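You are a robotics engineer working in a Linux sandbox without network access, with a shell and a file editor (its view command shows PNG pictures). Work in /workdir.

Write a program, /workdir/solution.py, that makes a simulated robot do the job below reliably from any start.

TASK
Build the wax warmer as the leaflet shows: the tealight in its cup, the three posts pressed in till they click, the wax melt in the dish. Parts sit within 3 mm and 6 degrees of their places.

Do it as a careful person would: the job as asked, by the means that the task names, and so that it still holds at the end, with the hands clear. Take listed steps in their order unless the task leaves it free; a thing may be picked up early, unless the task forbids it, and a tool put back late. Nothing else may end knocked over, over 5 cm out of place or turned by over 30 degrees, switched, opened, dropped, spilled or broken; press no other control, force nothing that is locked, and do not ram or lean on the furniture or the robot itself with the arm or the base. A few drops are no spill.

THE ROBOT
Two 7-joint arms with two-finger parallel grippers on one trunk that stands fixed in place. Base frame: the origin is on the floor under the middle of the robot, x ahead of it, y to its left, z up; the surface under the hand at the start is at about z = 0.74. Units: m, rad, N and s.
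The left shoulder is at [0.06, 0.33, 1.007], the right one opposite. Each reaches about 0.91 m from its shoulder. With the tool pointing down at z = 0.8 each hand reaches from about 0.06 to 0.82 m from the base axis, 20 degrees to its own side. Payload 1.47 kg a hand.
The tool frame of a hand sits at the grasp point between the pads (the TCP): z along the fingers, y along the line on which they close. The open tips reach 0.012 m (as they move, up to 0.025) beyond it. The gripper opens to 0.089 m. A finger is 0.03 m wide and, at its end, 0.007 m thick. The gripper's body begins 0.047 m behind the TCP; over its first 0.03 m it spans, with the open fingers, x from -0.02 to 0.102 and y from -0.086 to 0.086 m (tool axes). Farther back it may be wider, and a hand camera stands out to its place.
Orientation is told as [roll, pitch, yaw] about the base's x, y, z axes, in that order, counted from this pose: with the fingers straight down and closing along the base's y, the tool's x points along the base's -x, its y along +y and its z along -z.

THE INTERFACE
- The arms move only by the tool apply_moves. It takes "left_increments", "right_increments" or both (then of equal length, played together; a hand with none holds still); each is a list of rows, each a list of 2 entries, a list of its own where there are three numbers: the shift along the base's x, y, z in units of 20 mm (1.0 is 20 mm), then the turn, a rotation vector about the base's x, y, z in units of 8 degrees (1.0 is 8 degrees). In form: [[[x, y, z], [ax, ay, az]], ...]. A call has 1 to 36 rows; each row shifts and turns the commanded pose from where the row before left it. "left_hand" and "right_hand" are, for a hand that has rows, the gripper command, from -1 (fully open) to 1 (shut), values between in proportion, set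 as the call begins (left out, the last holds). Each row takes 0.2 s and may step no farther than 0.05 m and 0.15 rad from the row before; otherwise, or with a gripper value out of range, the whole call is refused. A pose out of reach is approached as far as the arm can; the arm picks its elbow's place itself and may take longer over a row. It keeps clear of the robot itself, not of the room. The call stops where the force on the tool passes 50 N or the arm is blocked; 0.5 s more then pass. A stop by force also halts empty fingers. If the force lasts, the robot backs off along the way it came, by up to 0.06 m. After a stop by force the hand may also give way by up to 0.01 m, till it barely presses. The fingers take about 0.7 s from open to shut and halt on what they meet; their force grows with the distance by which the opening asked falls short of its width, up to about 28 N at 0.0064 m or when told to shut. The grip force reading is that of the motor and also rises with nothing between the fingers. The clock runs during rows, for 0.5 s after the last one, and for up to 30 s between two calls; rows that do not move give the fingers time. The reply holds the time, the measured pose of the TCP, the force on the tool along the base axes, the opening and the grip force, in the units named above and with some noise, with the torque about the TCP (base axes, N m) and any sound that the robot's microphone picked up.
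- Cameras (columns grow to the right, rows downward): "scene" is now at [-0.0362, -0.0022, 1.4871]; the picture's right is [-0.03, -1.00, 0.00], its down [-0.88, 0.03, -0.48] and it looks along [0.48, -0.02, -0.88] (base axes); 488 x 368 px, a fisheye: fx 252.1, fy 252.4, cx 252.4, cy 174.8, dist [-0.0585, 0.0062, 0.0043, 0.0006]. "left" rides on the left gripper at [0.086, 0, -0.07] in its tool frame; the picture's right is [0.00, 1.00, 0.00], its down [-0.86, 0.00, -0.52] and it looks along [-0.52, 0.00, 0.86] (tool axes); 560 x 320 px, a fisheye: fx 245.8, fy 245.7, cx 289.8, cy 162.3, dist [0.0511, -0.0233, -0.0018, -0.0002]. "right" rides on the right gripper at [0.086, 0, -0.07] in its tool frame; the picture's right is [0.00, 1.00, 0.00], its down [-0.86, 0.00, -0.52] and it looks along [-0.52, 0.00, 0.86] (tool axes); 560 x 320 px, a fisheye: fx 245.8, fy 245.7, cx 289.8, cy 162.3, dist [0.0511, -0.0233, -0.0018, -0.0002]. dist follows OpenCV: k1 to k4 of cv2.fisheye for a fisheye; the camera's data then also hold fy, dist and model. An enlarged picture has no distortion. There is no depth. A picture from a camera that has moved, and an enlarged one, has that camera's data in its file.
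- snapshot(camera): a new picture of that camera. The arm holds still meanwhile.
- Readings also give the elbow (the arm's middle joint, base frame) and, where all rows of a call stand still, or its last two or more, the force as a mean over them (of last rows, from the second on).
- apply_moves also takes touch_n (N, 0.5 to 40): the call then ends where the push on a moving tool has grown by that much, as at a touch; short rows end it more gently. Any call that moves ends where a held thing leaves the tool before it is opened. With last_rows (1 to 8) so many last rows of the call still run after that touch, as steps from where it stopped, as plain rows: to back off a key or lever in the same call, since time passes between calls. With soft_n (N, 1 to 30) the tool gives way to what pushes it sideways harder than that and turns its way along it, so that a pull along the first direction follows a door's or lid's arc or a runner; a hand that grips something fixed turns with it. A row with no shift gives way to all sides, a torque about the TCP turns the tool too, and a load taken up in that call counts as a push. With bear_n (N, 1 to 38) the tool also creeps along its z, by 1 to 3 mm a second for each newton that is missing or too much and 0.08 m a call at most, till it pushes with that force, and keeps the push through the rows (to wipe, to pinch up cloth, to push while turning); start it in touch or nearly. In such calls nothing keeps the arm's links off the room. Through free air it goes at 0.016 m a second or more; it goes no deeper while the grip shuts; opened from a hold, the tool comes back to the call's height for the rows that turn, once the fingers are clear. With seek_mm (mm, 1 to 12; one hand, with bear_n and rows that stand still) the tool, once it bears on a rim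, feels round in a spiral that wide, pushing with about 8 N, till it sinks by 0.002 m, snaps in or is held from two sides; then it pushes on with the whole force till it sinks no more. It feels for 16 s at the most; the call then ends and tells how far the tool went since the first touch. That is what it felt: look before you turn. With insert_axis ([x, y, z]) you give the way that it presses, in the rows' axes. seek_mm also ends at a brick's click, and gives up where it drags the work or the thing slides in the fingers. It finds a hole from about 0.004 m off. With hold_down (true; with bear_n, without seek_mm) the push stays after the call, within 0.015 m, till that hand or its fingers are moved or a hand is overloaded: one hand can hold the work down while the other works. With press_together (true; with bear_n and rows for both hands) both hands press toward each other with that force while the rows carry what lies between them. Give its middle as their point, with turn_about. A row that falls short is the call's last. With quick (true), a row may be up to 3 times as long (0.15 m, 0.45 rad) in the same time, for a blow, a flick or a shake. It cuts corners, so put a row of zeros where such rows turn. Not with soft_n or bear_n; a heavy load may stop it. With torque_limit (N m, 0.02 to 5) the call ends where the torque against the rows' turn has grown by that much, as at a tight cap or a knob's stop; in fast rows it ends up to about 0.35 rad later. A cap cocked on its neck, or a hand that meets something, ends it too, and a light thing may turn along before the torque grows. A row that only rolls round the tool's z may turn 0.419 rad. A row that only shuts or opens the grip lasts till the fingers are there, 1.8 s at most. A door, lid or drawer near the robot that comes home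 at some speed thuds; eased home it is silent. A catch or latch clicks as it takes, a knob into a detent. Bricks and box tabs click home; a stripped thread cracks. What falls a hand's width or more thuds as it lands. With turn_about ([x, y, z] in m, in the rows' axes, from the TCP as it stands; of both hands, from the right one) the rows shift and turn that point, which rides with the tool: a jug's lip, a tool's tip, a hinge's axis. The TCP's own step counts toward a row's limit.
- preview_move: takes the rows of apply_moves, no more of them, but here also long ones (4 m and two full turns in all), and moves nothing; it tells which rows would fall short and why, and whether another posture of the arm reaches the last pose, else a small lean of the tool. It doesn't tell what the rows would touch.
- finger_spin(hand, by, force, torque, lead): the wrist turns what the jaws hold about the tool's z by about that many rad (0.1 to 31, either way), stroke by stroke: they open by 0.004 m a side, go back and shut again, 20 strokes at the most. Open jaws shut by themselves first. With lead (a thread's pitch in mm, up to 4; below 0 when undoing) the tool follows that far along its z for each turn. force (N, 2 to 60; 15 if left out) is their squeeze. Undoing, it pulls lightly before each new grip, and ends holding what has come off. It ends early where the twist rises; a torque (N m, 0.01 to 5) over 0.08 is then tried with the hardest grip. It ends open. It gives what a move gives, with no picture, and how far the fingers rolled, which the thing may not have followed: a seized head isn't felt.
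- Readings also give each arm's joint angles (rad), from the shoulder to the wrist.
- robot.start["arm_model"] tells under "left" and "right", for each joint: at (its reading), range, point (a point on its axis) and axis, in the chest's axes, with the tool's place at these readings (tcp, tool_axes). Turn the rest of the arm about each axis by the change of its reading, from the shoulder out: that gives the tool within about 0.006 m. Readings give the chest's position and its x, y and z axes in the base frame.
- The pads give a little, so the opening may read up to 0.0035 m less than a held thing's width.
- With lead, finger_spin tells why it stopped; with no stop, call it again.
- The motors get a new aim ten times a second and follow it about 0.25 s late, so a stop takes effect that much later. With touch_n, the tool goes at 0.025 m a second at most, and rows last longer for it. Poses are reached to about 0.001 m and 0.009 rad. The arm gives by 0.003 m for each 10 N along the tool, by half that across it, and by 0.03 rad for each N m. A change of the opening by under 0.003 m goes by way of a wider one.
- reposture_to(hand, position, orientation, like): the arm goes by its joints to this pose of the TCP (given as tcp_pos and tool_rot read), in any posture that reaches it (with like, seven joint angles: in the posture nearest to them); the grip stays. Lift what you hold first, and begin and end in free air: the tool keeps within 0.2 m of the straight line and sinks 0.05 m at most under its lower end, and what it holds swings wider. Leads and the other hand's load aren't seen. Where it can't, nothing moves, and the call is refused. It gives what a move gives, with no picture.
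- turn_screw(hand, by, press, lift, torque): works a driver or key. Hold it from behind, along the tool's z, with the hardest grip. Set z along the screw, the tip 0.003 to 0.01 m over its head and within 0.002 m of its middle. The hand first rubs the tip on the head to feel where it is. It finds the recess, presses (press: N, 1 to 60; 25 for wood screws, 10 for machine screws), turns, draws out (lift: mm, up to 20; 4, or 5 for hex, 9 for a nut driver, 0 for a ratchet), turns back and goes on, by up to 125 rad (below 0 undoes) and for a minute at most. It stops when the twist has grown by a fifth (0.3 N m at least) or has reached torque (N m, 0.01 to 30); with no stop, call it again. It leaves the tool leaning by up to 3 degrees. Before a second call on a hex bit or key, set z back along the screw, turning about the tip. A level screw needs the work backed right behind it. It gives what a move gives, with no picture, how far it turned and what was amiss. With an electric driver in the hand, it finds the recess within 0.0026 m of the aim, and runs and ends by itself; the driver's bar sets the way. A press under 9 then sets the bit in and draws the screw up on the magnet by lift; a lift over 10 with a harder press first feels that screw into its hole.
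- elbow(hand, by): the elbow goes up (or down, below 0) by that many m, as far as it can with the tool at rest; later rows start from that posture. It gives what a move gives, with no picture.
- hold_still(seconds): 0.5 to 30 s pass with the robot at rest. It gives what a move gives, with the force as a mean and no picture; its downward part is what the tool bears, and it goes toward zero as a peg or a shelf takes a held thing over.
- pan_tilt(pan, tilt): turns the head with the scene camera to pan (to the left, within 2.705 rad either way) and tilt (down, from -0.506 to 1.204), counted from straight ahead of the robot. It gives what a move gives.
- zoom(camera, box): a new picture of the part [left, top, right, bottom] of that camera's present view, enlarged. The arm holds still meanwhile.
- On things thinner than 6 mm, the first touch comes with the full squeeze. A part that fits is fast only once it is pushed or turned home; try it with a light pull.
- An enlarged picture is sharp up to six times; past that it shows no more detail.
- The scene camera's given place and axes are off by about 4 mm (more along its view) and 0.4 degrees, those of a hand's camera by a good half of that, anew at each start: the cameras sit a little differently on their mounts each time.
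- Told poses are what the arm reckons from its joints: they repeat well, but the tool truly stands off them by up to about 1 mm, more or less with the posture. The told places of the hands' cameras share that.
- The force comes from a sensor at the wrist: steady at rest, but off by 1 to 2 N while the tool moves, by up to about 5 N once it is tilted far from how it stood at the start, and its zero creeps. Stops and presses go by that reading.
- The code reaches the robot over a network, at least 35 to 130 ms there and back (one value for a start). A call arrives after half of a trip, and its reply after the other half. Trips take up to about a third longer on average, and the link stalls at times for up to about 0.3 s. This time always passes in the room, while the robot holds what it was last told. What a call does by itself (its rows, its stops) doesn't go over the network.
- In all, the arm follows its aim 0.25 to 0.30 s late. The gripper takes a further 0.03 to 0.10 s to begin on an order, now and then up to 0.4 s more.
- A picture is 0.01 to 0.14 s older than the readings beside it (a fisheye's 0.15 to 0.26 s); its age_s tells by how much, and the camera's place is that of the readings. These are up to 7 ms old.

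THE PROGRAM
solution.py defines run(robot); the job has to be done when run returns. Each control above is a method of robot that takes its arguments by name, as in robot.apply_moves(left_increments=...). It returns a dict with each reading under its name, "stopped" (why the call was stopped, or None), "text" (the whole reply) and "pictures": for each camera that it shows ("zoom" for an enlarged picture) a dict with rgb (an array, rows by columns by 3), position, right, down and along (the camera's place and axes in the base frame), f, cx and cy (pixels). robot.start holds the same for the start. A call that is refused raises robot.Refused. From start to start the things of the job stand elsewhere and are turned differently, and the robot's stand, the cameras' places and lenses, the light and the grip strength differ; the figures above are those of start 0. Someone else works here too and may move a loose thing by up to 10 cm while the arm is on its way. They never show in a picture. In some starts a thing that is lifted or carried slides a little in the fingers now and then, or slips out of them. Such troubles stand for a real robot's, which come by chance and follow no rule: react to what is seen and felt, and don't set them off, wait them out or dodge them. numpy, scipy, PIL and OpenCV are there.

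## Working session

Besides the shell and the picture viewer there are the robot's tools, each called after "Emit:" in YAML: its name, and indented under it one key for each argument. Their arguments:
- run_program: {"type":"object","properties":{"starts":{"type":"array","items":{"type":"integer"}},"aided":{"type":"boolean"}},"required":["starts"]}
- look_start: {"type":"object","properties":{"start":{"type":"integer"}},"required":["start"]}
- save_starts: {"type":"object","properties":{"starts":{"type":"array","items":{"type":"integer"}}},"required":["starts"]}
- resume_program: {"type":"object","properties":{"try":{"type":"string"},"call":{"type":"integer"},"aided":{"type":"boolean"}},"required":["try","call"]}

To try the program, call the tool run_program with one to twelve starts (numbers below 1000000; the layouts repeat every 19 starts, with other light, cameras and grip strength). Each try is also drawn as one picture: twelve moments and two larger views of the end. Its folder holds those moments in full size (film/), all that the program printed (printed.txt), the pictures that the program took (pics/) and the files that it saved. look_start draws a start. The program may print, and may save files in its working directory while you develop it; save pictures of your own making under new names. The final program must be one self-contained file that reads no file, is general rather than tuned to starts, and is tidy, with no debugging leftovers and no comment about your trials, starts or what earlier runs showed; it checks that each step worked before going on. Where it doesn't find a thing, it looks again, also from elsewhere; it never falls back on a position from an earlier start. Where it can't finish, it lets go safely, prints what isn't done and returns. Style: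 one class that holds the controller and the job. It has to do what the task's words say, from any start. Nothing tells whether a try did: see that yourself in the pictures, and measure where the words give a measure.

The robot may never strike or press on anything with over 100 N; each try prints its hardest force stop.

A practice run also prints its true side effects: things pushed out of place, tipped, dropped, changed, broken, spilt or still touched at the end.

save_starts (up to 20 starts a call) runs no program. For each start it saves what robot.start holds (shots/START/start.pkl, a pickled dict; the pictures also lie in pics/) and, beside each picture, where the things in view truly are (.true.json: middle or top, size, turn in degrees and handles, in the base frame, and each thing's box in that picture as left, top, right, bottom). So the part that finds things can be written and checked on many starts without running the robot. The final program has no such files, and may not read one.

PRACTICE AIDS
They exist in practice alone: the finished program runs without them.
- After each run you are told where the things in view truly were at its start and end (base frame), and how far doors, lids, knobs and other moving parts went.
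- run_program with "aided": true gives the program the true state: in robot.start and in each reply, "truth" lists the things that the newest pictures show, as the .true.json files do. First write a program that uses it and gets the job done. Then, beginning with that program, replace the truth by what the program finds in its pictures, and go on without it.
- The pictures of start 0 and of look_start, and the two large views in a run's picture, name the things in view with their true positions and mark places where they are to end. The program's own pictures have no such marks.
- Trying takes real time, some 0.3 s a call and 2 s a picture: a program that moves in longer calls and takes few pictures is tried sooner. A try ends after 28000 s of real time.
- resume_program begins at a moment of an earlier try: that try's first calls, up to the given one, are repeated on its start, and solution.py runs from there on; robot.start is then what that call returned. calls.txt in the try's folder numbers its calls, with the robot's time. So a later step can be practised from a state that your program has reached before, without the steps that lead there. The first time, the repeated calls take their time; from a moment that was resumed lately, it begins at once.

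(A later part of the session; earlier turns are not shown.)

```bash
cd /workdir && cat src/e_find.py src/f_arm.py
```

```text
# ---------------------------------------------------------------------------- finding things

CELL = 0.002
CHART_LEVEL = TABLE_Z + BOARD_THICKNESS / 2
CHART_CORNER = np.array([0.2, -0.9])
CHART_CELLS = CHART_CORNER + CELL * np.moveaxis(np.mgrid[:440, :900], 0, -1)

# The ways a part may rest: its tilts, by how much a guess may be turned (degrees), and a handicap.
ROUND_STANCES = [([0, 12, 24], 8, 0), ([38, 52, 90], 8, 0.08), ([150, 166, 180], 8, 0.08)]
STANCES = {"base": [([0], (0.3, 0.3, 5), 0)],
           "ring": [([0, 13], 8, 0), ([23, 32, 42], 8, 0.04)],
           "post": [([0, 5], 1.5, 0), ([90], (1, 1, 7), 0.06), ([30, 45, 58, 70, 80, 102], 7, 0.1)]}

# Where the wick and the melt's dome show, up to which slant, and their least span of log(brightness).
TOP_FACES = {"tealight": Record(radius=4.5, height=18, slant=78, contrast=0.2),
             "melt": Record(radius=11, height=13, slant=55, contrast=0.075)}


def likeness(tint, kind):
    """From 0 to 1: how well tints suit a part. Glazed parts may also mirror the lamp."""
    middle, tolerance = np.float32(KINDS[kind].colour)
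    alike = 1 / (1 + np.sum(((tint - middle) / tolerance) ** 6, axis=-1))
    return np.maximum(alike, 0.5 * (tint[..., 2] > 5.5)) if kind in ("cup", "dish") else alike


@cache
def extent(kind):
    """The radius and the height of a part."""
    reaches = [solid.profile.max(axis=0) + (np.hypot(*solid.at[:2]), solid.at[2]) for solid in SHAPES[kind]]
    return np.max(reaches, axis=0)


def middle_of(kind):
    return UP * extent(kind)[1] / 2


def size_of(kind):
    """The radius of the ball round a part's middle that holds it."""
    return np.hypot(*extent(kind) / (1, 2))


@cache
def turns_of(step):
    return np.array([yawed(turn) for turn in range(0, 360, step)])


@cache
def skin(kind):
    """Points spread over a part's surface."""
    points = []
    for solid in SHAPES[kind]:
        for low, high in zip(solid.profile, np.roll(solid.profile, -1, axis=0)):
            for radius, height in np.linspace(low, high, int(np.linalg.norm(high - low) / 0.008 + 0.8), endpoint=False):
                turns = np.linspace(0, 2 * np.pi, int(radius / 0.0012), endpoint=False)
                points += [solid.at + (radius * np.cos(turn), radius * np.sin(turn), height) for turn in turns]
    return np.array(points)


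def attitudes(kind, tilts):
    """Turned poses, close enough together that one of them is near any with such a tilt."""
    spins = range(0, {"base": 360, "ring": 120}.get(kind, 1), 10)
    for tilt in tilts:
        count = int(1 + np.sin(np.radians(tilt)) * size_of(kind) / 0.0013)
        for azimuth, spin in product(np.linspace(0, 360, count, endpoint=False), spins):
            yield yawed(azimuth) @ pose(turn=(0, -np.radians(tilt), 0)) @ yawed(spin) @ pose(-middle_of(kind))


def lowest_point(kind, frame):
    return transform(frame, skin(kind))[:, 2].min()


def resting_guesses(kind, tilts, eye, point, level):
    """Poses of a part that rests on a level with its middle on the ray to a point."""
    for attitude in attitudes(kind, tilts):
        height = level - lowest_point(kind, attitude)
        yield shifted(attitude, eye + (point - eye) * (height - eye[2]) / (point[2] - eye[2]))


def evidence_maps(view, kind, scale):
    """A shrunk picture's edges by their direction in eight maps, and a ninth of the part's colour."""
    small = cv2.resize(view.rgb, None, fx=scale, fy=scale, interpolation=cv2.INTER_AREA)
    down, across = np.gradient(small, axis=(0, 1))
    colour = cv2.blur(small, (5, 5))
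    edges = [edge_strength(0.6 * (across * np.cos(turn) + down * np.sin(turn)), colour)
             for turn in np.arange(8) * np.pi / 8]
    maps = [cv2.GaussianBlur(cv2.dilate(np.maximum(edges[k] - edges[k - 4], 0), None), (0, 0), 0.8) for k in range(8)]
    return np.float32(maps + [likeness(tints(small), kind)])


def colour_share(kind, shape, frame, view):
    """How much of a part has its colour, leaving out what other solids of the shape cover."""
    points = transform(frame, skin(kind))
    pixels = project(view, points)
    covered = shape_screen(shape[len(SHAPES[kind]):], frame)(points, view.frame[:3, 3])
    shows = in_picture(view, pixels) & ~screened(view, points) & ~covered
    share = float(likeness(tints(sample(view.rgb, pixels[shows])), kind).mean()) if shows.any() else 0.0
    only_tin_shows = kind == "tealight" and transform(inverse(frame), view.frame[:3, 3])[2] < 0.05
    return 2 * share if only_tin_shows else share


def votes_for(kind, shape, guesses, view, reach):
    """For each guessed pose: how well it suits the view when slid by up to reach, and the slid pose."""
    size = pixel_size(view, guesses[0][:3, 3])
    scale = min(1.0, size / (0.8 * MM))
    span = int(reach / size * scale)
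    maps = np.pad(evidence_maps(view, kind, scale), ((0, 0), (span, span), (span, span)))
    windows = np.lib.stride_tricks.sliding_window_view(maps, (2 * span + 1,) * 2, axis=(1, 2))
    for guess in guesses:
        _, pixels, normals = seen_edges(shape, guess, view)
        inner = project(view, transform(guess, skin(kind)[::3]))
        inner = inner[in_picture(view, inner)]
        if len(pixels) < 15 or not len(inner):
            yield 0.0, guess
            continue
        layers = np.round(np.arctan2(normals[:, 1], normals[:, 0]) * 8 / np.pi).astype(int) % 8
        pixels, inner = (((spots + 0.5) * scale).astype(int) for spots in (pixels, inner))
        votes = (windows[layers, pixels[:, 1], pixels[:, 0]].mean(axis=0)
                 + 0.5 * windows[8, inner[:, 1], inner[:, 0]].mean(axis=0))
        row, column = np.unravel_index(votes.argmax(), votes.shape)
        slide = view.frame[:3, :2] @ (column - span, row - span) * size / scale
        ray = unit(guess[:3, 3] + slide - view.frame[:3, 3])
        yield votes.max(), shifted(guess, slide - ray * slide[2] / min(ray[2], -0.3))


def search(kind, guesses, view, reach, leeway, shape=None):
    """Slides the guessed poses over the view and refines the best. Gives a pose and its score."""
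    guesses, shape = list(guesses), shape or SHAPES[kind]
    widths = np.geomspace(max(2.5, 2 * MM / pixel_size(view, guesses[0][:3, 3])), 1, 5)
    fits = []
    for _, guess in sorted(votes_for(kind, shape, guesses, view, reach), key=lambda entry: -entry[0])[:4]:
        frame, score = refine(shape, guess, view, leeway, widths=widths)
        fits.append((frame, score * min(1.0, 0.3 + 1.4 * colour_share(kind, shape, frame, view))))
    return max(fits, key=lambda entry: entry[1])


def evidence(shape, frame, view, score):
    """How much of a view a pose explains: more edges found count for more."""
    return len(seen_edges(shape, frame, view)[0]) * max(score - 0.25, 0.01 * score)


def locate(kind, shape, view, point, reach, level=CHART_LEVEL):
    """A part's pose and score near a point. It counts as fallen only on clearly more evidence."""
    options = [(shape, *stance) for stance in STANCES.get(kind, ROUND_STANCES)]
    if kind == "post" and level == CHART_LEVEL:
        options.insert(0, (shape + SHAPES["holder"], *STANCES[kind][0]))
    fits = []
    for shape, tilts, turn, handicap in options:
        guesses = resting_guesses(kind, tilts, view.frame[:3, 3], point, level)
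        frame, score = search(kind, guesses, view, reach, freedom((6, 6, 3), turn), shape)
        fits.append((evidence(shape, frame, view, score - handicap), frame, score - handicap))
        if fits[0][2] > 0.6:
            break
    return max(fits, key=lambda entry: entry[0])[1:]


def triangulate(kind, frame, first, second):
    """Settles from a second view what the first leaves open: distance, lean, and which end is which."""
    middle = transform(frame, middle_of(kind))
    ray = unit(middle - first.frame[:3, 3])
    across = unit(np.cross(ray, frame[:3, 2]))
    leeway = freedom((1, 1, 5), (5, 2, 2), np.stack([across, np.cross(ray, across), ray], axis=1))
    fits = []
    for flip in (0, np.pi):
        guesses = [twisted(frame, np.append(ray * depth, across * (flip + swing)), middle)
                   for depth, swing in product(np.arange(-24, 25, 4) * MM, np.radians(np.arange(-24, 25, 6)))]
        fit, score = search(kind, guesses, second, 0.004, leeway)
        refit, rescore = search(kind, [fit], first, 0.004, freedom(2, 2))
        total = evidence(SHAPES[kind], fit, second, score) + evidence(SHAPES[kind], refit, first, rescore)
        fits.append((total * (1 - 0.01 * flip) * (0.8 if fit[2, 2] < -0.3 else 1), fit, score))
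    return max(fits, key=lambda entry: entry[0])[1:]


def with_true_top(kind, frame, view):
    """Settles which end of the tealight or the melt faces the view: the underside is plain."""
    if kind not in TOP_FACES:
        return frame
    face = TOP_FACES[kind]
    spoke = np.linspace((0, 0, face.height), (face.radius, 0, face.height), 16) * MM
    turned_over = pose(spoke[0], (np.pi, 0, 0))
    for facing in (frame, frame @ turned_over):
        if angle(facing[:3, 2], unit(view.frame[:3, 3] - transform(facing, spoke[0]))) < face.slant:
            pixels = project(view, np.array([transform(facing @ turn, spoke) for turn in turns_of(10)]))
            smooth = cv2.GaussianBlur(view.rgb, (0, 0), 0.5 * MM / pixel_size(view, frame[:3, 3]))
            return facing if np.ptp(tints(sample(smooth, pixels))[..., 2]) > face.contrast else facing @ turned_over
    return frame


def rested(kind, frame, view, levels, tolerance):
    """The pose slid along the line of sight onto the nearest of the levels, if one is near."""
    tilt = angle(frame[:3, 2], UP)
    if abs(tilt - 90) < 3:
        frame = pointed(frame @ pose(middle_of(kind)), unit(frame[:3, 2] * (1, 1, 0))) @ pose(-middle_of(kind))
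    levels = [TABLE_Z] if 12 < tilt < 27 else levels
    rise = min((level - lowest_point(kind, frame) for level in levels), key=abs)
    ray = transform(frame, middle_of(kind)) - view.frame[:3, 3]
    return shifted(frame, ray * rise / ray[2]) if abs(rise) < tolerance else frame


LAST = []  # DEBUG
def held_pose(kind, expected, own, side):
    """A held part's pose from two views. It may have sunk, risen, swung or spun between the pads."""
    shape, axes, pivot = SHAPES[kind], own.tool[:3, :3], transform(own.tool, UP * 0.015)
    if kind == "ring":
        spun, _ = search(kind, [expected @ yawed(spin) for spin in range(-24, 25, 3)], own, 0.006, freedom(3, 3))
        expected = pose(expected[:3, 3], pointed(spun, expected[:3, 2])[:3, :3])
    downward = unit(axes[:, 1] * axes[2, 1] - UP)
    deepest = 0.006 + 1.2 * SLIDE * extent(kind)[1]
    slides = list(product(np.r_[0:deepest:0.002, -0.002:-deepest / 2:-0.002], (0, -0.003, 0.003), range(-20, 21, 4)))
    guesses = [twisted(expected, np.append(sunk * downward + aside * np.cross(downward, axes[:, 1]),
                                           np.radians(swing) * axes[:, 1]), pivot) for sunk, aside, swing in slides]
    doubts = np.array([0.03 * bool(sunk) + 0.06 * bool(aside) + 0.05 * bool(swing) + 0.004 * abs(swing)
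                       for sunk, aside, swing in slides])
    votes = np.sum([[vote for vote, _ in votes_for(kind, shape, guesses, view, reach)]
                    for view, reach in ((own, 0), (side, 0.001))], axis=0)
    fits, leeway = [], freedom((0.8, 0.5, 0.8), (0.6, 1, 0.6), axes)
    for k in {slides.index((0, 0, 0)), *np.argsort(doubts / 2 - votes)[:12]}:
        frame, score = refine(shape, guesses[k], own, leeway, pivot=pivot)
        fits.append((score + refine(shape, frame, side, leeway, widths=(3, 1.5, 1))[1] - doubts[k], frame))
        fits[-1] += (f"{score:.2f} {fits[-1][0]:.2f} {slides[k][0] / MM:.0f},{slides[k][1] / MM:.0f},{slides[k][2]}",)  # DEBUG
    LAST[:] = [max(fits, key=lambda entry: entry[0])[2]]  # DEBUG
    return max(fits, key=lambda entry: entry[0])[1]


def most_central(views, point):
    """The enlarged view that has the point nearest to its middle."""
    return min((view for view in views if view.dist is None),
               key=lambda view: np.linalg.norm(project(view, point) - len(view.rgb) / 2))


def chart(views):
    """The tints that the views show, laid out on the table; later views cover earlier ones."""
    points = np.dstack([CHART_CELLS, np.full(CHART_CELLS.shape[:2], CHART_LEVEL)])
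    result = np.zeros(points.shape, np.float32)
    for view in views:
        pixels = project(view, points)
        shows = in_picture(view, pixels)
        result[shows] = tints(sample(view.rgb, pixels)[shows])
    return result


def disc(diameter):
    return cv2.getStructuringElement(cv2.MORPH_ELLIPSE, (int(diameter / CELL) | 1,) * 2)


def patches(mask, width):
    """The regions of a chart's mask that are at least so wide, with their gaps and holes closed."""
    filled = np.uint8(ndimage.binary_fill_holes(cv2.morphologyEx(np.uint8(mask), cv2.MORPH_CLOSE, disc(0.006))))
    return cv2.morphologyEx(filled, cv2.MORPH_OPEN, disc(width))


def covered_by(parts, eye):
    """The chart's cells that these parts hide from the eye."""
    mask = np.zeros(CHART_CELLS.shape[:2], np.uint8)
    for part in parts:
        if part.frame is not None:
            rays = transform(part.frame, skin(part.kind)) - eye
            cells = ((eye + rays * (CHART_LEVEL - eye[2]) / rays[:, 2:])[:, :2] - CHART_CORNER) / CELL
            cv2.fillConvexPoly(mask, cv2.convexHull(np.int32(cells[:, ::-1] + 0.5)), 1)
    return mask > 0


def relief(tint, covered):
    """How high the fixtures on the table may stand: cork boards, cloth, and white card or basket."""
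    smooth = cv2.GaussianBlur(tint, (0, 0), 1.5)
    redder = (smooth - np.median(smooth[60:300, 250:650], axis=(0, 1))) @ (1, 0.5, -0.1)
    boards = patches((redder > 0.085) & (redder < 0.25), 0.08)
    for contour in cv2.findContours(boards, cv2.RETR_EXTERNAL, cv2.CHAIN_APPROX_SIMPLE)[0]:
        cv2.fillConvexPoly(boards, np.int32(np.round(cv2.boxPoints(cv2.minAreaRect(contour)))), 1)
    heights = BOARD_THICKNESS * cv2.erode(boards, None)
    white = (tint[..., 1] < 0.22) & (np.abs(tint[..., 0] - 0.04) < 0.12) & (tint[..., 2] > 4.3)
    for mask, tallest in ((tint[..., 0] < -0.15, 0.045), (white & ~covered, 0.27)):
        region = ndimage.binary_dilation(patches(mask, 0.16), iterations=28, mask=patches(mask, 0.065))
        inside = CELL * ndimage.distance_transform_edt(region)
        heights = np.maximum(heights, np.minimum(0.02 + 2.2 * inside, tallest) * region)
    return TABLE_Z + heights


def likely_spots(tint, kind, allowed, count):
    """The chart's places where a patch of the part's colour and size stands out the most."""
    size = max(SHAPES[kind][0].profile[:, 0].max(), 0.012) / CELL
    alike = likeness(tint, kind)
    standing_out = cv2.GaussianBlur(alike, (0, 0), 0.6 * size) - 0.7 * cv2.GaussianBlur(alike, (0, 0), 1.5 * size)
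    peaks = (standing_out == ndimage.maximum_filter(standing_out, int(0.05 / CELL))) & (standing_out > 0.03) & allowed
    return CHART_CELLS[peaks][np.argsort(-standing_out[peaks])[:count]]


# ---------------------------------------------------------------------------- the arm

def make_arm(model, chest):
    axes = np.array(model["axis"]) @ chest[:3, :3].T
    return Record(axes=unit(axes), points=transform(chest, model["point"]), at=np.array(model["at"]),
                  limits=np.array(model["range"]),
                  tool=chest @ pose(model["tcp"], Rotation.from_matrix(np.transpose(model["tool_axes"])).as_matrix()))


def arm_state(arm, joints):
    """The tool's pose and the Jacobian at these joint angles."""
    turns = Rotation.from_rotvec(arm.axes * (joints - arm.at)[:, None]).as_matrix()
    frame, axes, points = np.eye(4), [], []
    for turn, axis, point in zip(turns, arm.axes, arm.points):
        axes.append(frame[:3, :3] @ axis)
        points.append(transform(frame, point))
        frame = frame @ pose(point - turn @ point, turn)
    tool = frame @ arm.tool
    return tool, np.hstack([np.cross(axes, tool[:3, 3] - points), axes]).T


def joints_for(arm, joints, goal):
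    """The joint angles nearest to the given ones that reach a nearby pose, or None."""
    for _ in range(8):
        tool, jacobian = arm_state(arm, joints)
        miss = np.concatenate(difference(tool, goal))
        if np.linalg.norm(miss) < 1e-3:
            return joints
        joints = joints + jacobian.T @ np.linalg.solve(jacobian @ jacobian.T + 1e-4 * np.eye(6), miss)
    return None


def steps_along(path, shift, turn=0.14):
    """The poses that lead along a path in steps of at most this shift and turn."""
    for start, end in zip(path, path[1:]):
        length, swing = np.linalg.norm(difference(start, end), axis=1)
        count = int(np.ceil(max(length / shift, swing / turn) - 1e-6))
        yield from (between(start, end, (k + 1) / count) for k in range(count))


def joints_after(arm, joints, path):
    """The joint angles at a path's end, or None if it leads near a limit or a straight joint."""
    for goal in steps_along(path, 0.06, 0.25):
        joints = joints_for(arm, joints, goal)
        if joints is None or joints[3] < 0.5 or joints[5] < 0.2:
            return None
        if np.any(joints < arm.limits[:, 0] + 0.1) or np.any(joints > arm.limits[:, 1] - 0.1):
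            return None
    return joints


def strain(arm, tools):
    """How awkward tool poses are for an arm: stretched, cramped, leaning, twisted or across the body."""
    fingers, reach = tools[..., :3, 2], tools[..., :3, 3] - arm.points[0]
    wrist = reach - 0.247 * fingers
    stretch, across = np.linalg.norm(wrist, axis=-1), np.abs(wrist[..., 1])
    lean = np.degrees(np.arccos(np.clip(-fingers[..., 2], -1, 1)))
    twist = np.degrees(np.arccos(np.clip(np.sum(unit(np.cross(reach, UP)) * tools[..., :3, 1], axis=-1), -1, 1)))
    cost = (np.maximum(np.abs(stretch - 0.5) - 0.14, 0) / 0.04) ** 2 + (lean / 25) ** 2 + (twist / 70) ** 2
    return np.where((stretch < 0.725) & (across < 0.55) & (lean < 65), cost + (across / 0.45) ** 2, np.inf)


# ---------------------------------------------------------------------------- the gripper

WIDEST = 0.0888
CAMERA_MOUNT = pose((0.0855, 0, -0.0701), Rotation.from_euler("xyz", (-31.14, 0, 90), degrees=True).as_matrix())
FINGER_EDGES = np.array([[(14.3, 45.8, 10.4), (14.7, 50.4, 10.7)], [(11, 45.27, 11.8), (-11, 45.27, 11.8)],
                         [(-14.9, 44.64, 7), (-14.9, 44.63, -20)], [(15.9, 51.25, 7), (15.9, 51.26, -3)]]) * MM


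def open_finger_outline():
    ends = np.concatenate([FINGER_EDGES, FINGER_EDGES * (1, -1, 1)])
    return (np.linspace(ends[:, 0], ends[:, 1], 14, axis=1).reshape(-1, 3),
            np.repeat(unit(ends[:, 1] - ends[:, 0]), 14, axis=0))


def tip_reach(opening):
    """How far the fingertips reach beyond the TCP."""
    return np.sqrt(0.055 ** 2 - (opening / 2 - 0.0089) ** 2) - 0.03


def finger_boxes(opening):
    """Corners of the pads, their backs and the knuckles in the tool frame."""
    inner, tip = opening / 2 / MM, tip_reach(opening) / MM
    boxes = np.array([[(-15.5, inner, tip - 41), (15.5, inner + 7, tip)],
                      [(-8.5, inner + 7, tip - 45), (8.5, inner + 14, tip - 8)],
                      [(-14, inner, tip - 70), (14, inner + 20, tip - 35)]]) * MM
    return [np.sort(box * (1, side, 1), axis=0) for box in boxes for side in (1, -1)]


def box_skin(low, high, spacing):
    grid = np.stack(np.meshgrid(*[np.linspace(a, b, int((b - a) / spacing) + 2) for a, b in zip(low, high)]), axis=-1)
    return grid[np.any(np.isclose(grid, low) | np.isclose(grid, high), axis=-1)]


@cache
def pad_points(opening):
    return np.concatenate([box_skin(*box, 0.004) for box in finger_boxes(opening)[:2]])


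def body_boxes(opening):
    """Corners of the linkage, the body, its plug and the camera in the tool frame."""
    linkage = 58 + 0.35 * opening / MM
    return list(np.array([[(-20, -linkage, -80), (20, linkage, -42)], [(-37, -52, -250), (37, 52, -47)],
                          [(-62, -20, -125), (-32, 20, -80)], [(37, -20, -100), (107, 20, -57)]]) * MM)


@cache
def gripper_points(opening):
    """Points on the fingers and, with a margin, on the rest of the gripper."""
    return np.concatenate([pad_points(opening)] + [box_skin(*box, 0.007) for box in finger_boxes(opening)[2:]]
                          + [box_skin(low - 0.005, high + 0.005, 0.011) for low, high in body_boxes(opening)])


def gripper_screen(tool, opening):
    boxes = finger_boxes(opening) + body_boxes(opening)[:2]

    def hides(points, eye):
        points, eye = transform(inverse(tool), points), transform(inverse(tool), eye)
        spans = [span_in_box(*box, points, unit(eye - points)) for box in boxes]
        return np.any([leave > enter for enter, leave in spans], axis=0)
    return hides


def shape_screen(shape, frame):
    return lambda points, eye: behind_shape(shape, transform(inverse(frame), points), transform(inverse(frame), eye))


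def upright_grasps(kind, tips):
    """Tool poses in a part's frame that come from its top side, and what speaks against each."""
    width = KINDS[kind].width * MM
    slants = [(0, 7), (0, -7)] + [(pitch, 0) for pitch in (0, 15, 30, 40, 50, -15, -30, -40, -50)]
    for (rank, tip), (pitch, offset) in product(enumerate(tips), slants):
        tool = hand_pose((0, 0, 0), 0, pitch)
        corner = np.clip(-pitch * (0.3 if kind == "post" else 0.6), -11, 11) * MM
        contact = transform(tool, (corner - offset * MM, 0, tip_reach(width) - 0.004))
        lowest = transform(tool, pad_points(width))[:, 2].min()
        yield shifted(tool, (-contact[0], 0, tip * MM - lowest)), 2.0 * rank + 0.3 * bool(offset)


def fallen_grasps(kind):
    """Grasps for a round part that lies on its top or on its side."""
    for grasp, cost in upright_grasps(kind, (5, 9, 14)):
        yield pose(2 * middle_of(kind), (np.pi, 0, 0)) @ grasp, cost + 4.0
    for pitch in (70, 90, 110, -70, -90):
        yield hand_pose(middle_of(kind), 0, pitch) @ pose(UP * (0.006 - tip_reach(KINDS[kind].width * MM))), 4.0


def lying_post_grasps():
    """Grasps whose fingertips reach no farther than the far side of the post."""
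    for (rank, height), pitch in product(enumerate((62, 44, 24, 8)), (60, 75, 90, 105, 120, -35, -45, -60, -90)):
        tool, side = hand_pose((0, 0, 0), 0, pitch), np.sign(pitch)
        pads = transform(tool, pad_points(0.01)) * (side, 1, 1)
        axis = pads[:, 0].max() - 4.2 * MM
        yield shifted(tool, (-side * axis, 0, height * MM - pads[pads[:, 0] > axis, 2].mean())), 5.0 + 2.0 * rank


@cache
def grasps(kind):
    """All grasps round a part that touch it with the pads alone, and their costs."""
    width = KINDS[kind].width * MM
    sideways = [*upright_grasps(kind, KINDS[kind].tips),
                *(lying_post_grasps() if kind == "post" else fallen_grasps(kind))]
    points = np.concatenate([gripper_points(width + play) for play in (0.003, 0.01)])
    valid = [(turn @ grasp, cost) for (grasp, cost), turn in product(sideways, turns_of(15))
             if distance_to(SHAPES[kind], transform(turn @ grasp, points)).min() > 0.7 * MM]
    return tuple(np.array(column) for column in zip(*valid))


def look_poses(arm, target, distance):
    """Tool poses, the easiest first, whose camera sees the target at a slant and clear of the fingers."""
    reach = target - arm.points[0]
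    tools = []
    for turn, (lean, slant) in product(range(-120, 121, 30), ((0, -28), (45, 26), (55, 42))):
        heading = np.degrees(np.arctan2(reach[1], reach[0])) + turn
        tool = hand_pose(target - distance * hand_pose(target, heading, slant)[:3, 2], heading, lean)
        tools.append(tool @ pose(-CAMERA_MOUNT[:3, 3]))
    return sorted(tools, key=lambda tool: float(strain(arm, tool)))
```

```bash
cd /workdir && sed -n 1,370p src/g_job.py
```

```text
# ---------------------------------------------------------------------------- the controller and the job

HANDS = {"left": 1, "right": -1}
ORDER = ("cup", "tealight", "post", "post", "post", "ring", "dish", "melt")
SEATS = {"cup": [(0, 0, 26)], "tealight": [(0, 0, 29.4)], "post": triple(44, 26.3), "ring": [(0, 0, 104.3)],
         "dish": [(0, 0, 107.3)], "melt": [(0, 0, 118.3)]}
LIKELY, FOUND, CERTAIN = 0.25, 0.33, 0.42  # scores of a fit
APPROACH = 0.025
CRUISING_Z = TABLE_Z + 0.047
TRIES = 9


class Setback(Exception):
    """A step didn't work out; the message says how."""


FAILURES = (Setback, ValueError, cv2.error)


class WaxWarmerJob:
    def __init__(self, robot):
        self.robot = robot
        self.readings = dict(robot.start)
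        chest = pose(robot.start["chest position"], np.transpose(robot.start["chest axes"]))
        self.arms = {hand: make_arm(robot.start["arm_model"][hand], chest) for hand in HANDS}
        self.aim = {hand: self.tool(hand) for hand in HANDS}
        self.bias = {hand: np.zeros(3) for hand in HANDS}
        self.cameras = {name: make_camera(robot.start["pictures"][name]) for name in ("scene", *HANDS)}
        self.parked = set()
        self.sounds = ""
        self.relief = np.full(CHART_CELLS.shape[:2], TABLE_Z)
        self.base, *self.parts = (Record(kind=kind, frame=None, seat=None, pressed=False, decoys=[], failed=[])
                                  for kind in ("base", *ORDER))
        self.base_is_lost = True
        self.holders = []

    # ------------------------------------------------------------------------ moving

    def call(self, control, **arguments):
        try:
            reply = getattr(self.robot, control)(**arguments)
        except self.robot.Refused as refusal:
            raise Setback(f"{control} was refused: {refusal}") from refusal
        self.readings.update(reply)
        self.sounds += str(reply.get("heard") or "")
        return reply

    def tool(self, hand):
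        turn = Rotation.from_euler("xyz", self.readings[f"{hand}_tool_rot"]).as_matrix() @ np.diag([-1, 1, -1])
        return pose(self.readings[f"{hand}_tcp_pos"], turn)

    def opening(self, hand):
        return self.readings[f"{hand}_grip_width"]

    def heard_click(self):
        return "snap" in self.sounds or "click" in self.sounds

    def can_follow(self, hand, path):
        joints = np.array(self.readings[f"{hand}_joint angles"])
        return joints_after(self.arms[hand], joints, [self.aim[hand], *path]) is not None

    def move(self, hand, path, step=0.04, opening=None, touch=None):
        """Leads the tool along a path. Tells whether it got there without touching anything."""
        goals = [shifted(goal, -self.bias[hand]) for goal in path]
        poses = [self.aim[hand], *steps_along([self.aim[hand], *goals], step)]
        poses += [poses[-1]] * (2 if path else 5)
        options = {} if touch is None else {"touch_n": touch}
        if opening is not None:
            options[f"{hand}_hand"] = float(np.clip(1 - 2 * opening / WIDEST, -1, 1))
        for first in range(0, len(poses) - 1, 36):
            leg = poses[first:first + 37]
            rows = [[(shift / 0.02).tolist(), (np.degrees(turn) / 8).tolist()]
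                    for shift, turn in map(difference, leg, leg[1:])]
            stopped = self.call("apply_moves", **{f"{hand}_increments": rows}, **options)["stopped"]
            if stopped:
                self.aim[hand] = self.tool(hand)
                if touch is None or "left the tool" in stopped:
                    raise Setback(stopped)
                return False
            self.aim[hand] = leg[-1]
        if touch is None:
            miss = np.linalg.norm(difference(self.aim[hand], self.tool(hand))[0])
            self.aim[hand] = between(self.aim[hand], self.tool(hand), 0.25 if miss < 0.002 else 1)
            if miss > 0.008 and path:
                raise Setback(f"the {hand} hand fell short")
        return True

    def follow(self, hand, arch, goal, step, opening=None):
        """Rises to an arch, goes along it and sinks to the goal, resting at the corners so as not to cut them."""
        if arch[0][2, 3] > self.aim[hand][2, 3] + 0.005:
            self.move(hand, arch[:1], step=0.015)
        self.move(hand, arch, step=step, opening=opening)
        if abs(arch[-1][2, 3] - goal[2, 3]) > 1e-4:
            self.move(hand, [goal], step=0.012)

    def travel(self, hand, goal, opening):
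        body = gripper_points(max(opening, round(self.opening(hand), 2)))
        self.follow(hand, self.route(self.aim[hand], goal, body), goal, 0.04, opening)

    def park(self, hand):
        """Brings the arm to a known posture beside the work, out of the scene camera's way."""
        if hand in self.parked:
            return
        goal = hand_pose((0.5, 0.42 * HANDS[hand], 1.08), 0, 35)
        self.bias[hand] = np.zeros(3)
        rise = 1.0 - self.aim[hand][2, 3]
        with suppress(Setback):
            if rise > 0:
                self.move(hand, [shifted(self.aim[hand], UP * min(rise, 0.14)), goal])
        orientation = Rotation.from_matrix(goal[:3, :3] @ np.diag([-1, 1, -1])).as_euler("xyz")
        self.call("reposture_to", hand=hand, position=goal[:3, 3].tolist(), orientation=orientation.tolist(),
                  like=[0, -0.4, 0, 2.3, 0, 0.9, 0])
        self.aim[hand] = self.tool(hand)
        self.parked.add(hand)

    def work_with(self, hand):
        for other in HANDS.keys() - {hand}:
            self.park(other)
        self.parked.discard(hand)

    # ------------------------------------------------------------------------ what stands where

    def shape_of(self, part):
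        """The base's shape includes the parts that are seated on it."""
        seated = [other for other in self.parts if part is self.base and other.seat is not None]
        return sum((placed(SHAPES[other.kind], other.seat) for other in seated), SHAPES[part.kind])

    def middle(self, part):
        return transform(part.frame, middle_of(part.kind))

    def note_pose(self, part, frame):
        """Takes a new pose for a part; what is seated goes along with the base."""
        part.frame = frame
        for other in self.parts:
            if other.seat is not None:
                other.frame = self.base.frame @ pose(other.seat)

    def is_at_base(self, part):
        return (part is not self.base and part.frame is not None
                and np.linalg.norm((self.middle(part) - self.middle(self.base))[:2]) < 0.085)

    def obstacles(self, ignoring=None):
        loose = [part for part in (self.base, *self.parts) if part.frame is not None and part.seat is None]
        return ([(SHAPES["holder"], frame) for frame in self.holders]
                + [(self.shape_of(part), part.frame) for part in loose if part is not ignoring])

    def floor(self, points):
        cells = np.clip((points[..., :2] - CHART_CORNER) / CELL + 0.5, 0, np.array(self.relief.shape) - 1).astype(int)
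        return self.relief[cells[..., 0], cells[..., 1]]

    def is_clear(self, points, ignoring, margin, floor_margin):
        if np.any(points[:, 2] < np.maximum(self.floor(points) + floor_margin, TABLE_Z - MM)):
            return False
        for shape, frame in self.obstacles(ignoring):
            near = points[np.sum((points - frame[:3, 3]) ** 2, axis=1) < 0.16 ** 2]
            if len(near) and distance_to(shape, transform(inverse(frame), near)).min() < margin:
                return False
        return True

    def is_buried(self, points):
        """Whether any of the points lies well inside the table, the base or what is seated on it."""
        points = transform(inverse(self.base.frame), points) + 0.008 * UP
        return np.minimum(points[:, 2], distance_to(self.shape_of(self.base), points)).min() < -0.003

    def route(self, start, goal, body, ignoring=None):
        """A straight path for a body of points that arches over whatever stands in its way."""
        line = [start, *steps_along([start, goal], 0.025)]
        lifts = []
        for tool in line:
            points = transform(tool, body)
            heights = np.arange(max(0.0, CRUISING_Z - points[:, 2].min()), 0.25, 0.01)
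            clear = (lift for lift in heights if self.is_clear(points + lift * UP, ignoring, 0.018, 0.012))
            lifts.append(next(clear, 0.25))
        lifts = ndimage.maximum_filter1d(lifts, 3)
        lifts = np.minimum(np.maximum.accumulate(lifts), np.maximum.accumulate(lifts[::-1])[::-1])
        return [shifted(tool, lift * UP) for tool, lift in zip(line, lifts)]

    # ------------------------------------------------------------------------ looking

    def zoom(self, camera, frame, middle, radius):
        """An enlarged view of the ball round a point, from a camera that stands at that frame."""
        whole = make_view(self.robot.start["pictures"][camera], self.cameras[camera])
        whole.frame = frame
        size = np.array(whole.rgb.shape[1::-1])
        half = min(whole.focal[0] * np.arctan2(radius, np.linalg.norm(middle - frame[:3, 3])), size.min() / 2 - 1)
        centre = np.clip(project(whole, middle), half, size - half)
        reply = self.call("zoom", camera=camera, box=np.concatenate([centre - half, centre + half]).tolist())
        return make_view(reply["pictures"]["zoom"], self.cameras[camera])

    def hand_view(self, hand, middle, radius):
        """Also notes how far the tool, judged by its camera's place, stands off its reading."""
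        mount = CAMERA_MOUNT @ self.cameras[hand].correction
        view = self.zoom(hand, self.tool(hand) @ mount, middle, radius)
        view.tool = view.frame @ inverse(mount)
        view.screens = [gripper_screen(view.tool, self.opening(hand))]
        self.bias[hand] = difference(self.tool(hand), view.tool)[0]
        return view

    def seen_past(self, view, part):
        """The view with everything but the part marked as standing in the way."""
        screens = view.screens + [shape_screen(*thing) for thing in self.obstacles(part)[len(self.holders):]]
        return Record(**{**vars(view), "screens": screens})

    def without_twins(self, view, part, level=CHART_LEVEL):
        """The view with known things that look like the part painted out; the base is as white as the tealight."""
        kinds = (part.kind, "base") if part.kind == "tealight" and level == CHART_LEVEL else (part.kind,)
        mask = np.zeros(view.rgb.shape[:2], np.uint8)
        for twin in (self.base, *self.parts):
            if twin.kind in kinds and twin is not part and twin.frame is not None:
                hull = cv2.convexHull(np.int32(project(view, transform(twin.frame, skin(twin.kind))).clip(-9000, 9000)))
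                cv2.fillConvexPoly(mask, hull, 1)
                cv2.polylines(mask, [hull], True, 1, int(np.clip(0.006 / pixel_size(view, self.middle(twin)), 1, 60)))
        painted = cv2.inpaint(np.uint8(view.rgb.clip(0, 255)), mask, 3, cv2.INPAINT_TELEA)
        return Record(**{**vars(view), "rgb": np.where(mask[..., None], cv2.blur(painted, (7, 7)), view.rgb)})

    def calibrate_hand_camera(self, hand):
        """Finds how the camera truly sits from where it sees the open fingers."""
        self.move(hand, [], opening=WIDEST)
        for _ in range(3):
            reply = self.call("zoom", camera=hand, box=[150, 140, 430, 320])
            view = make_view(reply["pictures"]["zoom"], self.cameras[hand])
            tool = view.frame @ inverse(CAMERA_MOUNT)
            seen, score = refine(open_finger_outline(), tool, view, freedom(3, 0.25), pivot=view.frame[:3, 3],
                                 widths=(24, 16, 8, 4, 2, 1.5, 1, 1))
            self.note("calibrate", hand, score)  # DEBUG
            if score > 0.6:
                self.cameras[hand].correction = inverse(view.frame) @ tool @ inverse(seen) @ view.frame
                return

    def scene_views(self):
        for hand in HANDS:
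            self.park(hand)
        whole = make_view(self.call("snapshot", camera="scene")["pictures"]["scene"], self.cameras["scene"])
        middles = [np.array([0.56, side, TABLE_Z]) for side in (0.35, -0.35, 0.0)]
        return [whole] + [self.zoom("scene", whole.frame, middle, 0.29) for middle in middles]

    def spot(self, part, views, tint, others):
        """Looks for a part wherever the others aren't. Notes its rough pose and tells whether it shows."""
        others = [other for other in others if other is not part and other.frame is not None]
        allowed = (self.relief < TABLE_Z + 0.02) & (np.abs(CHART_CELLS - (0.6, 0)) < (0.36, 0.62)).all(axis=-1)
        allowed &= ~covered_by(others, views[0].frame[:3, 3])
        taken = [self.middle(other) for other in others] + part.decoys
        best_score = FOUND
        for spot in likely_spots(tint, part.kind, allowed, 8):
            point = np.append(spot, CHART_LEVEL)
            view = self.without_twins(most_central(views, point), part)
            frame, score = locate(part.kind, self.shape_of(part), view, point, 0.055 if part.kind == "post" else 0.025)
            middle = transform(frame, middle_of(part.kind))
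            if score > best_score and all(np.linalg.norm(middle - other) > 0.025 for other in taken):
                level = self.floor(middle + np.array(triple(10, 0)) * MM).max()
                self.note_pose(part, rested(part.kind, frame, view, [level], 0.02))
                best_score = score
            if best_score > 0.5:
                break
        self.note("spot", part.kind, best_score, part=part)  # DEBUG
        return best_score > FOUND

    def still_there(self, part, views):
        if part.frame is None or any(np.linalg.norm(decoy - self.middle(part)) < 0.01 for decoy in part.decoys):
            return False
        view = self.seen_past(most_central(views, self.middle(part)), part)
        return search(part.kind, [part.frame], view, 0.008, freedom(2, 2), self.shape_of(part))[1] > FOUND

    def survey(self, wanted):
        """Checks from the head what has moved. Tells whether the wanted part is in view."""
        views = self.scene_views()
        tint = chart(views)
        self.relief = relief(tint, covered_by([self.base], views[0].frame[:3, 3]))
        lost = [part for part in (self.base, *self.parts) if part.seat is None and not self.still_there(part, views)]
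        return all([self.spot(part, views, tint, [self.base, *self.parts]) or part is not wanted for part in lost])

    def go_look(self, part, target, distance, unlike=None):
        """Brings a hand to where it has a free view of the target, if need be unlike an earlier view."""
        places = [target] if self.base.frame is None else [target, self.middle(self.base)]
        hands = sorted(HANDS, key=lambda hand: np.sum(np.linalg.norm(places - self.arms[hand].points[0], axis=1) ** 6))
        for hand, further in product(hands, (0, 0.06)):
            for tool in look_poses(self.arms[hand], target, distance + further):
                view = self.seen_past(Record(frame=tool @ CAMERA_MOUNT, screens=[]), part)
                if unlike and angle(unit(target - view.frame[:3, 3]), unit(target - unlike.frame[:3, 3])) < 35:
                    continue
                if (screened(view, target + np.array(triple(15, 10)) * MM).sum() <= (1 if further else 0)
                        and self.is_clear(transform(tool, gripper_points(WIDEST)), None, 0.02, 0.03)
                        and self.can_follow(hand, [tool])):
                    self.work_with(hand)
                    self.travel(hand, tool, WIDEST)
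                    return hand
        raise Setback(f"no hand gets a view of the {part.kind}")

    def inspect(self, part, point, reach=0.03, level=CHART_LEVEL):
        """Measures a part's pose near a point, from two sides unless it plainly stands. Gives the hand used."""
        def close_view(middle, margin):
            view = self.hand_view(hand, middle, size_of(part.kind) + margin)
            return self.without_twins(self.seen_past(view, part), part, level)

        hand = self.go_look(part, point, reach + (0.19 if part is self.base else 0.17))
        first = view = close_view(point, reach)
        frame, score = locate(part.kind, self.shape_of(part), view, point, reach, level)
        needed = FOUND
        self.note("inspect", hand, part.kind, score, part=Record(kind=part.kind, frame=frame), view=view)  # DEBUG
        if score > LIKELY and (level > CHART_LEVEL or angle(frame[:3, 2], UP) > (2.5 if part.kind == "post" else 27)):
            middle = transform(frame, middle_of(part.kind))
            hand = self.go_look(part, middle, 0.22, unlike=first)
            view = close_view(middle, 0.03)
            frame, score = triangulate(part.kind, frame, first, view)
            frame, needed = with_true_top(part.kind, frame, first), CERTAIN
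            self.note("second", hand, part.kind, score, part=Record(kind=part.kind, frame=frame), view=view)  # DEBUG
        if score < needed or (part is not self.base and self.is_buried(transform(frame, skin(part.kind)))):
            part.decoys = part.decoys[-1:] + [point]
            raise Setback(f"the {part.kind} isn't there")
        frame = with_true_top(part.kind, frame, view)
        self.note_pose(part, rested(part.kind, frame, view, [TABLE_Z, TABLE_Z + BOARD_THICKNESS], 0.0045))
        self.note("final", part=part)  # DEBUG
        return hand

    def leads(self, part):
        """Where to inspect for a part: on the base, where the head sees it, then where a hand does."""
        last = np.array([0.6, 0, TABLE_Z]) if part.frame is None else np.append(self.middle(part)[:2], TABLE_Z)
        if self.is_at_base(part):
            for height in sorted({30, max(30, SEATS[part.kind][0][2])}, reverse=True):
                perch = transform(self.base.frame, UP * height * MM)
                yield perch + UP * 0.02, 0.06, perch[2]
        for _ in range(3):
            if not self.survey(part):
                break
            yield self.middle(part), 0.03, CHART_LEVEL
        part.decoys = []
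        grid = [np.array([ahead, side, TABLE_Z]) for ahead, side in product((0.7, 0.45), (0, -0.22, 0.22, -0.44, 0.44))]
        for place in sorted([last, *grid], key=lambda place: np.linalg.norm(place - last)):
            with suppress(Setback):
                view = self.hand_view(self.go_look(part, place, 0.3), place, 0.2)
                if self.spot(part, [view], chart([view]), [other for other in self.parts if other.kind == part.kind]):
                    self.forget_mistaken(part)
                    yield self.middle(part), 0.04, CHART_LEVEL

    def forget_mistaken(self, part):
        """Forgets the places of other parts that this one was taken for from afar."""
        for other in self.parts:
            if other.kind != part.kind and other.seat is None and other.frame is not None:
                if np.linalg.norm(self.middle(other) - self.middle(part)) < size_of(other.kind) + 0.008 < 0.05:
                    other.frame = None

    def find(self, part):
        """Looks for a part till a hand has seen it from close by. Gives that hand."""
        for lead in self.leads(part):
            with suppress(Setback):
                return self.inspect(part, *lead)
        raise Setback(f"the {part.kind} is nowhere to be seen")

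    def base_in(self, view):
        """The base's pose as a view shows it, near where it is known to be, and its score."""
        return search("base", [pointed(self.base.frame, UP)], self.seen_past(view, self.base), 0.012,
                      freedom((3, 3, 1), (0.05, 0.05, 3)), self.shape_of(self.base))

    def measure_base(self, hand):
        """Renews the base's pose from where the hand is now."""
        top = max([26 * MM] + [part.seat[2] for part in self.parts if part.seat is not None])
        view = self.hand_view(hand, transform(self.base.frame, UP * (top + 26 * MM) / 2), 0.085)
        frame, score = self.base_in(view)
        self.note("base", score, part=Record(kind="base", frame=frame), view=view, shape=self.shape_of(self.base))  # DEBUG
        self.base_is_lost = score < FOUND
        if self.base_is_lost:
            raise Setback("the base isn't where it was")
        self.note_pose(self.base, frame)

    def side_view(self, hand, part, middle):
        """What the idle hand sees of a held part, brought into line with the base if that shows."""
        idle, = HANDS.keys() - {hand}
        camera = self.aim[idle] @ CAMERA_MOUNT
```

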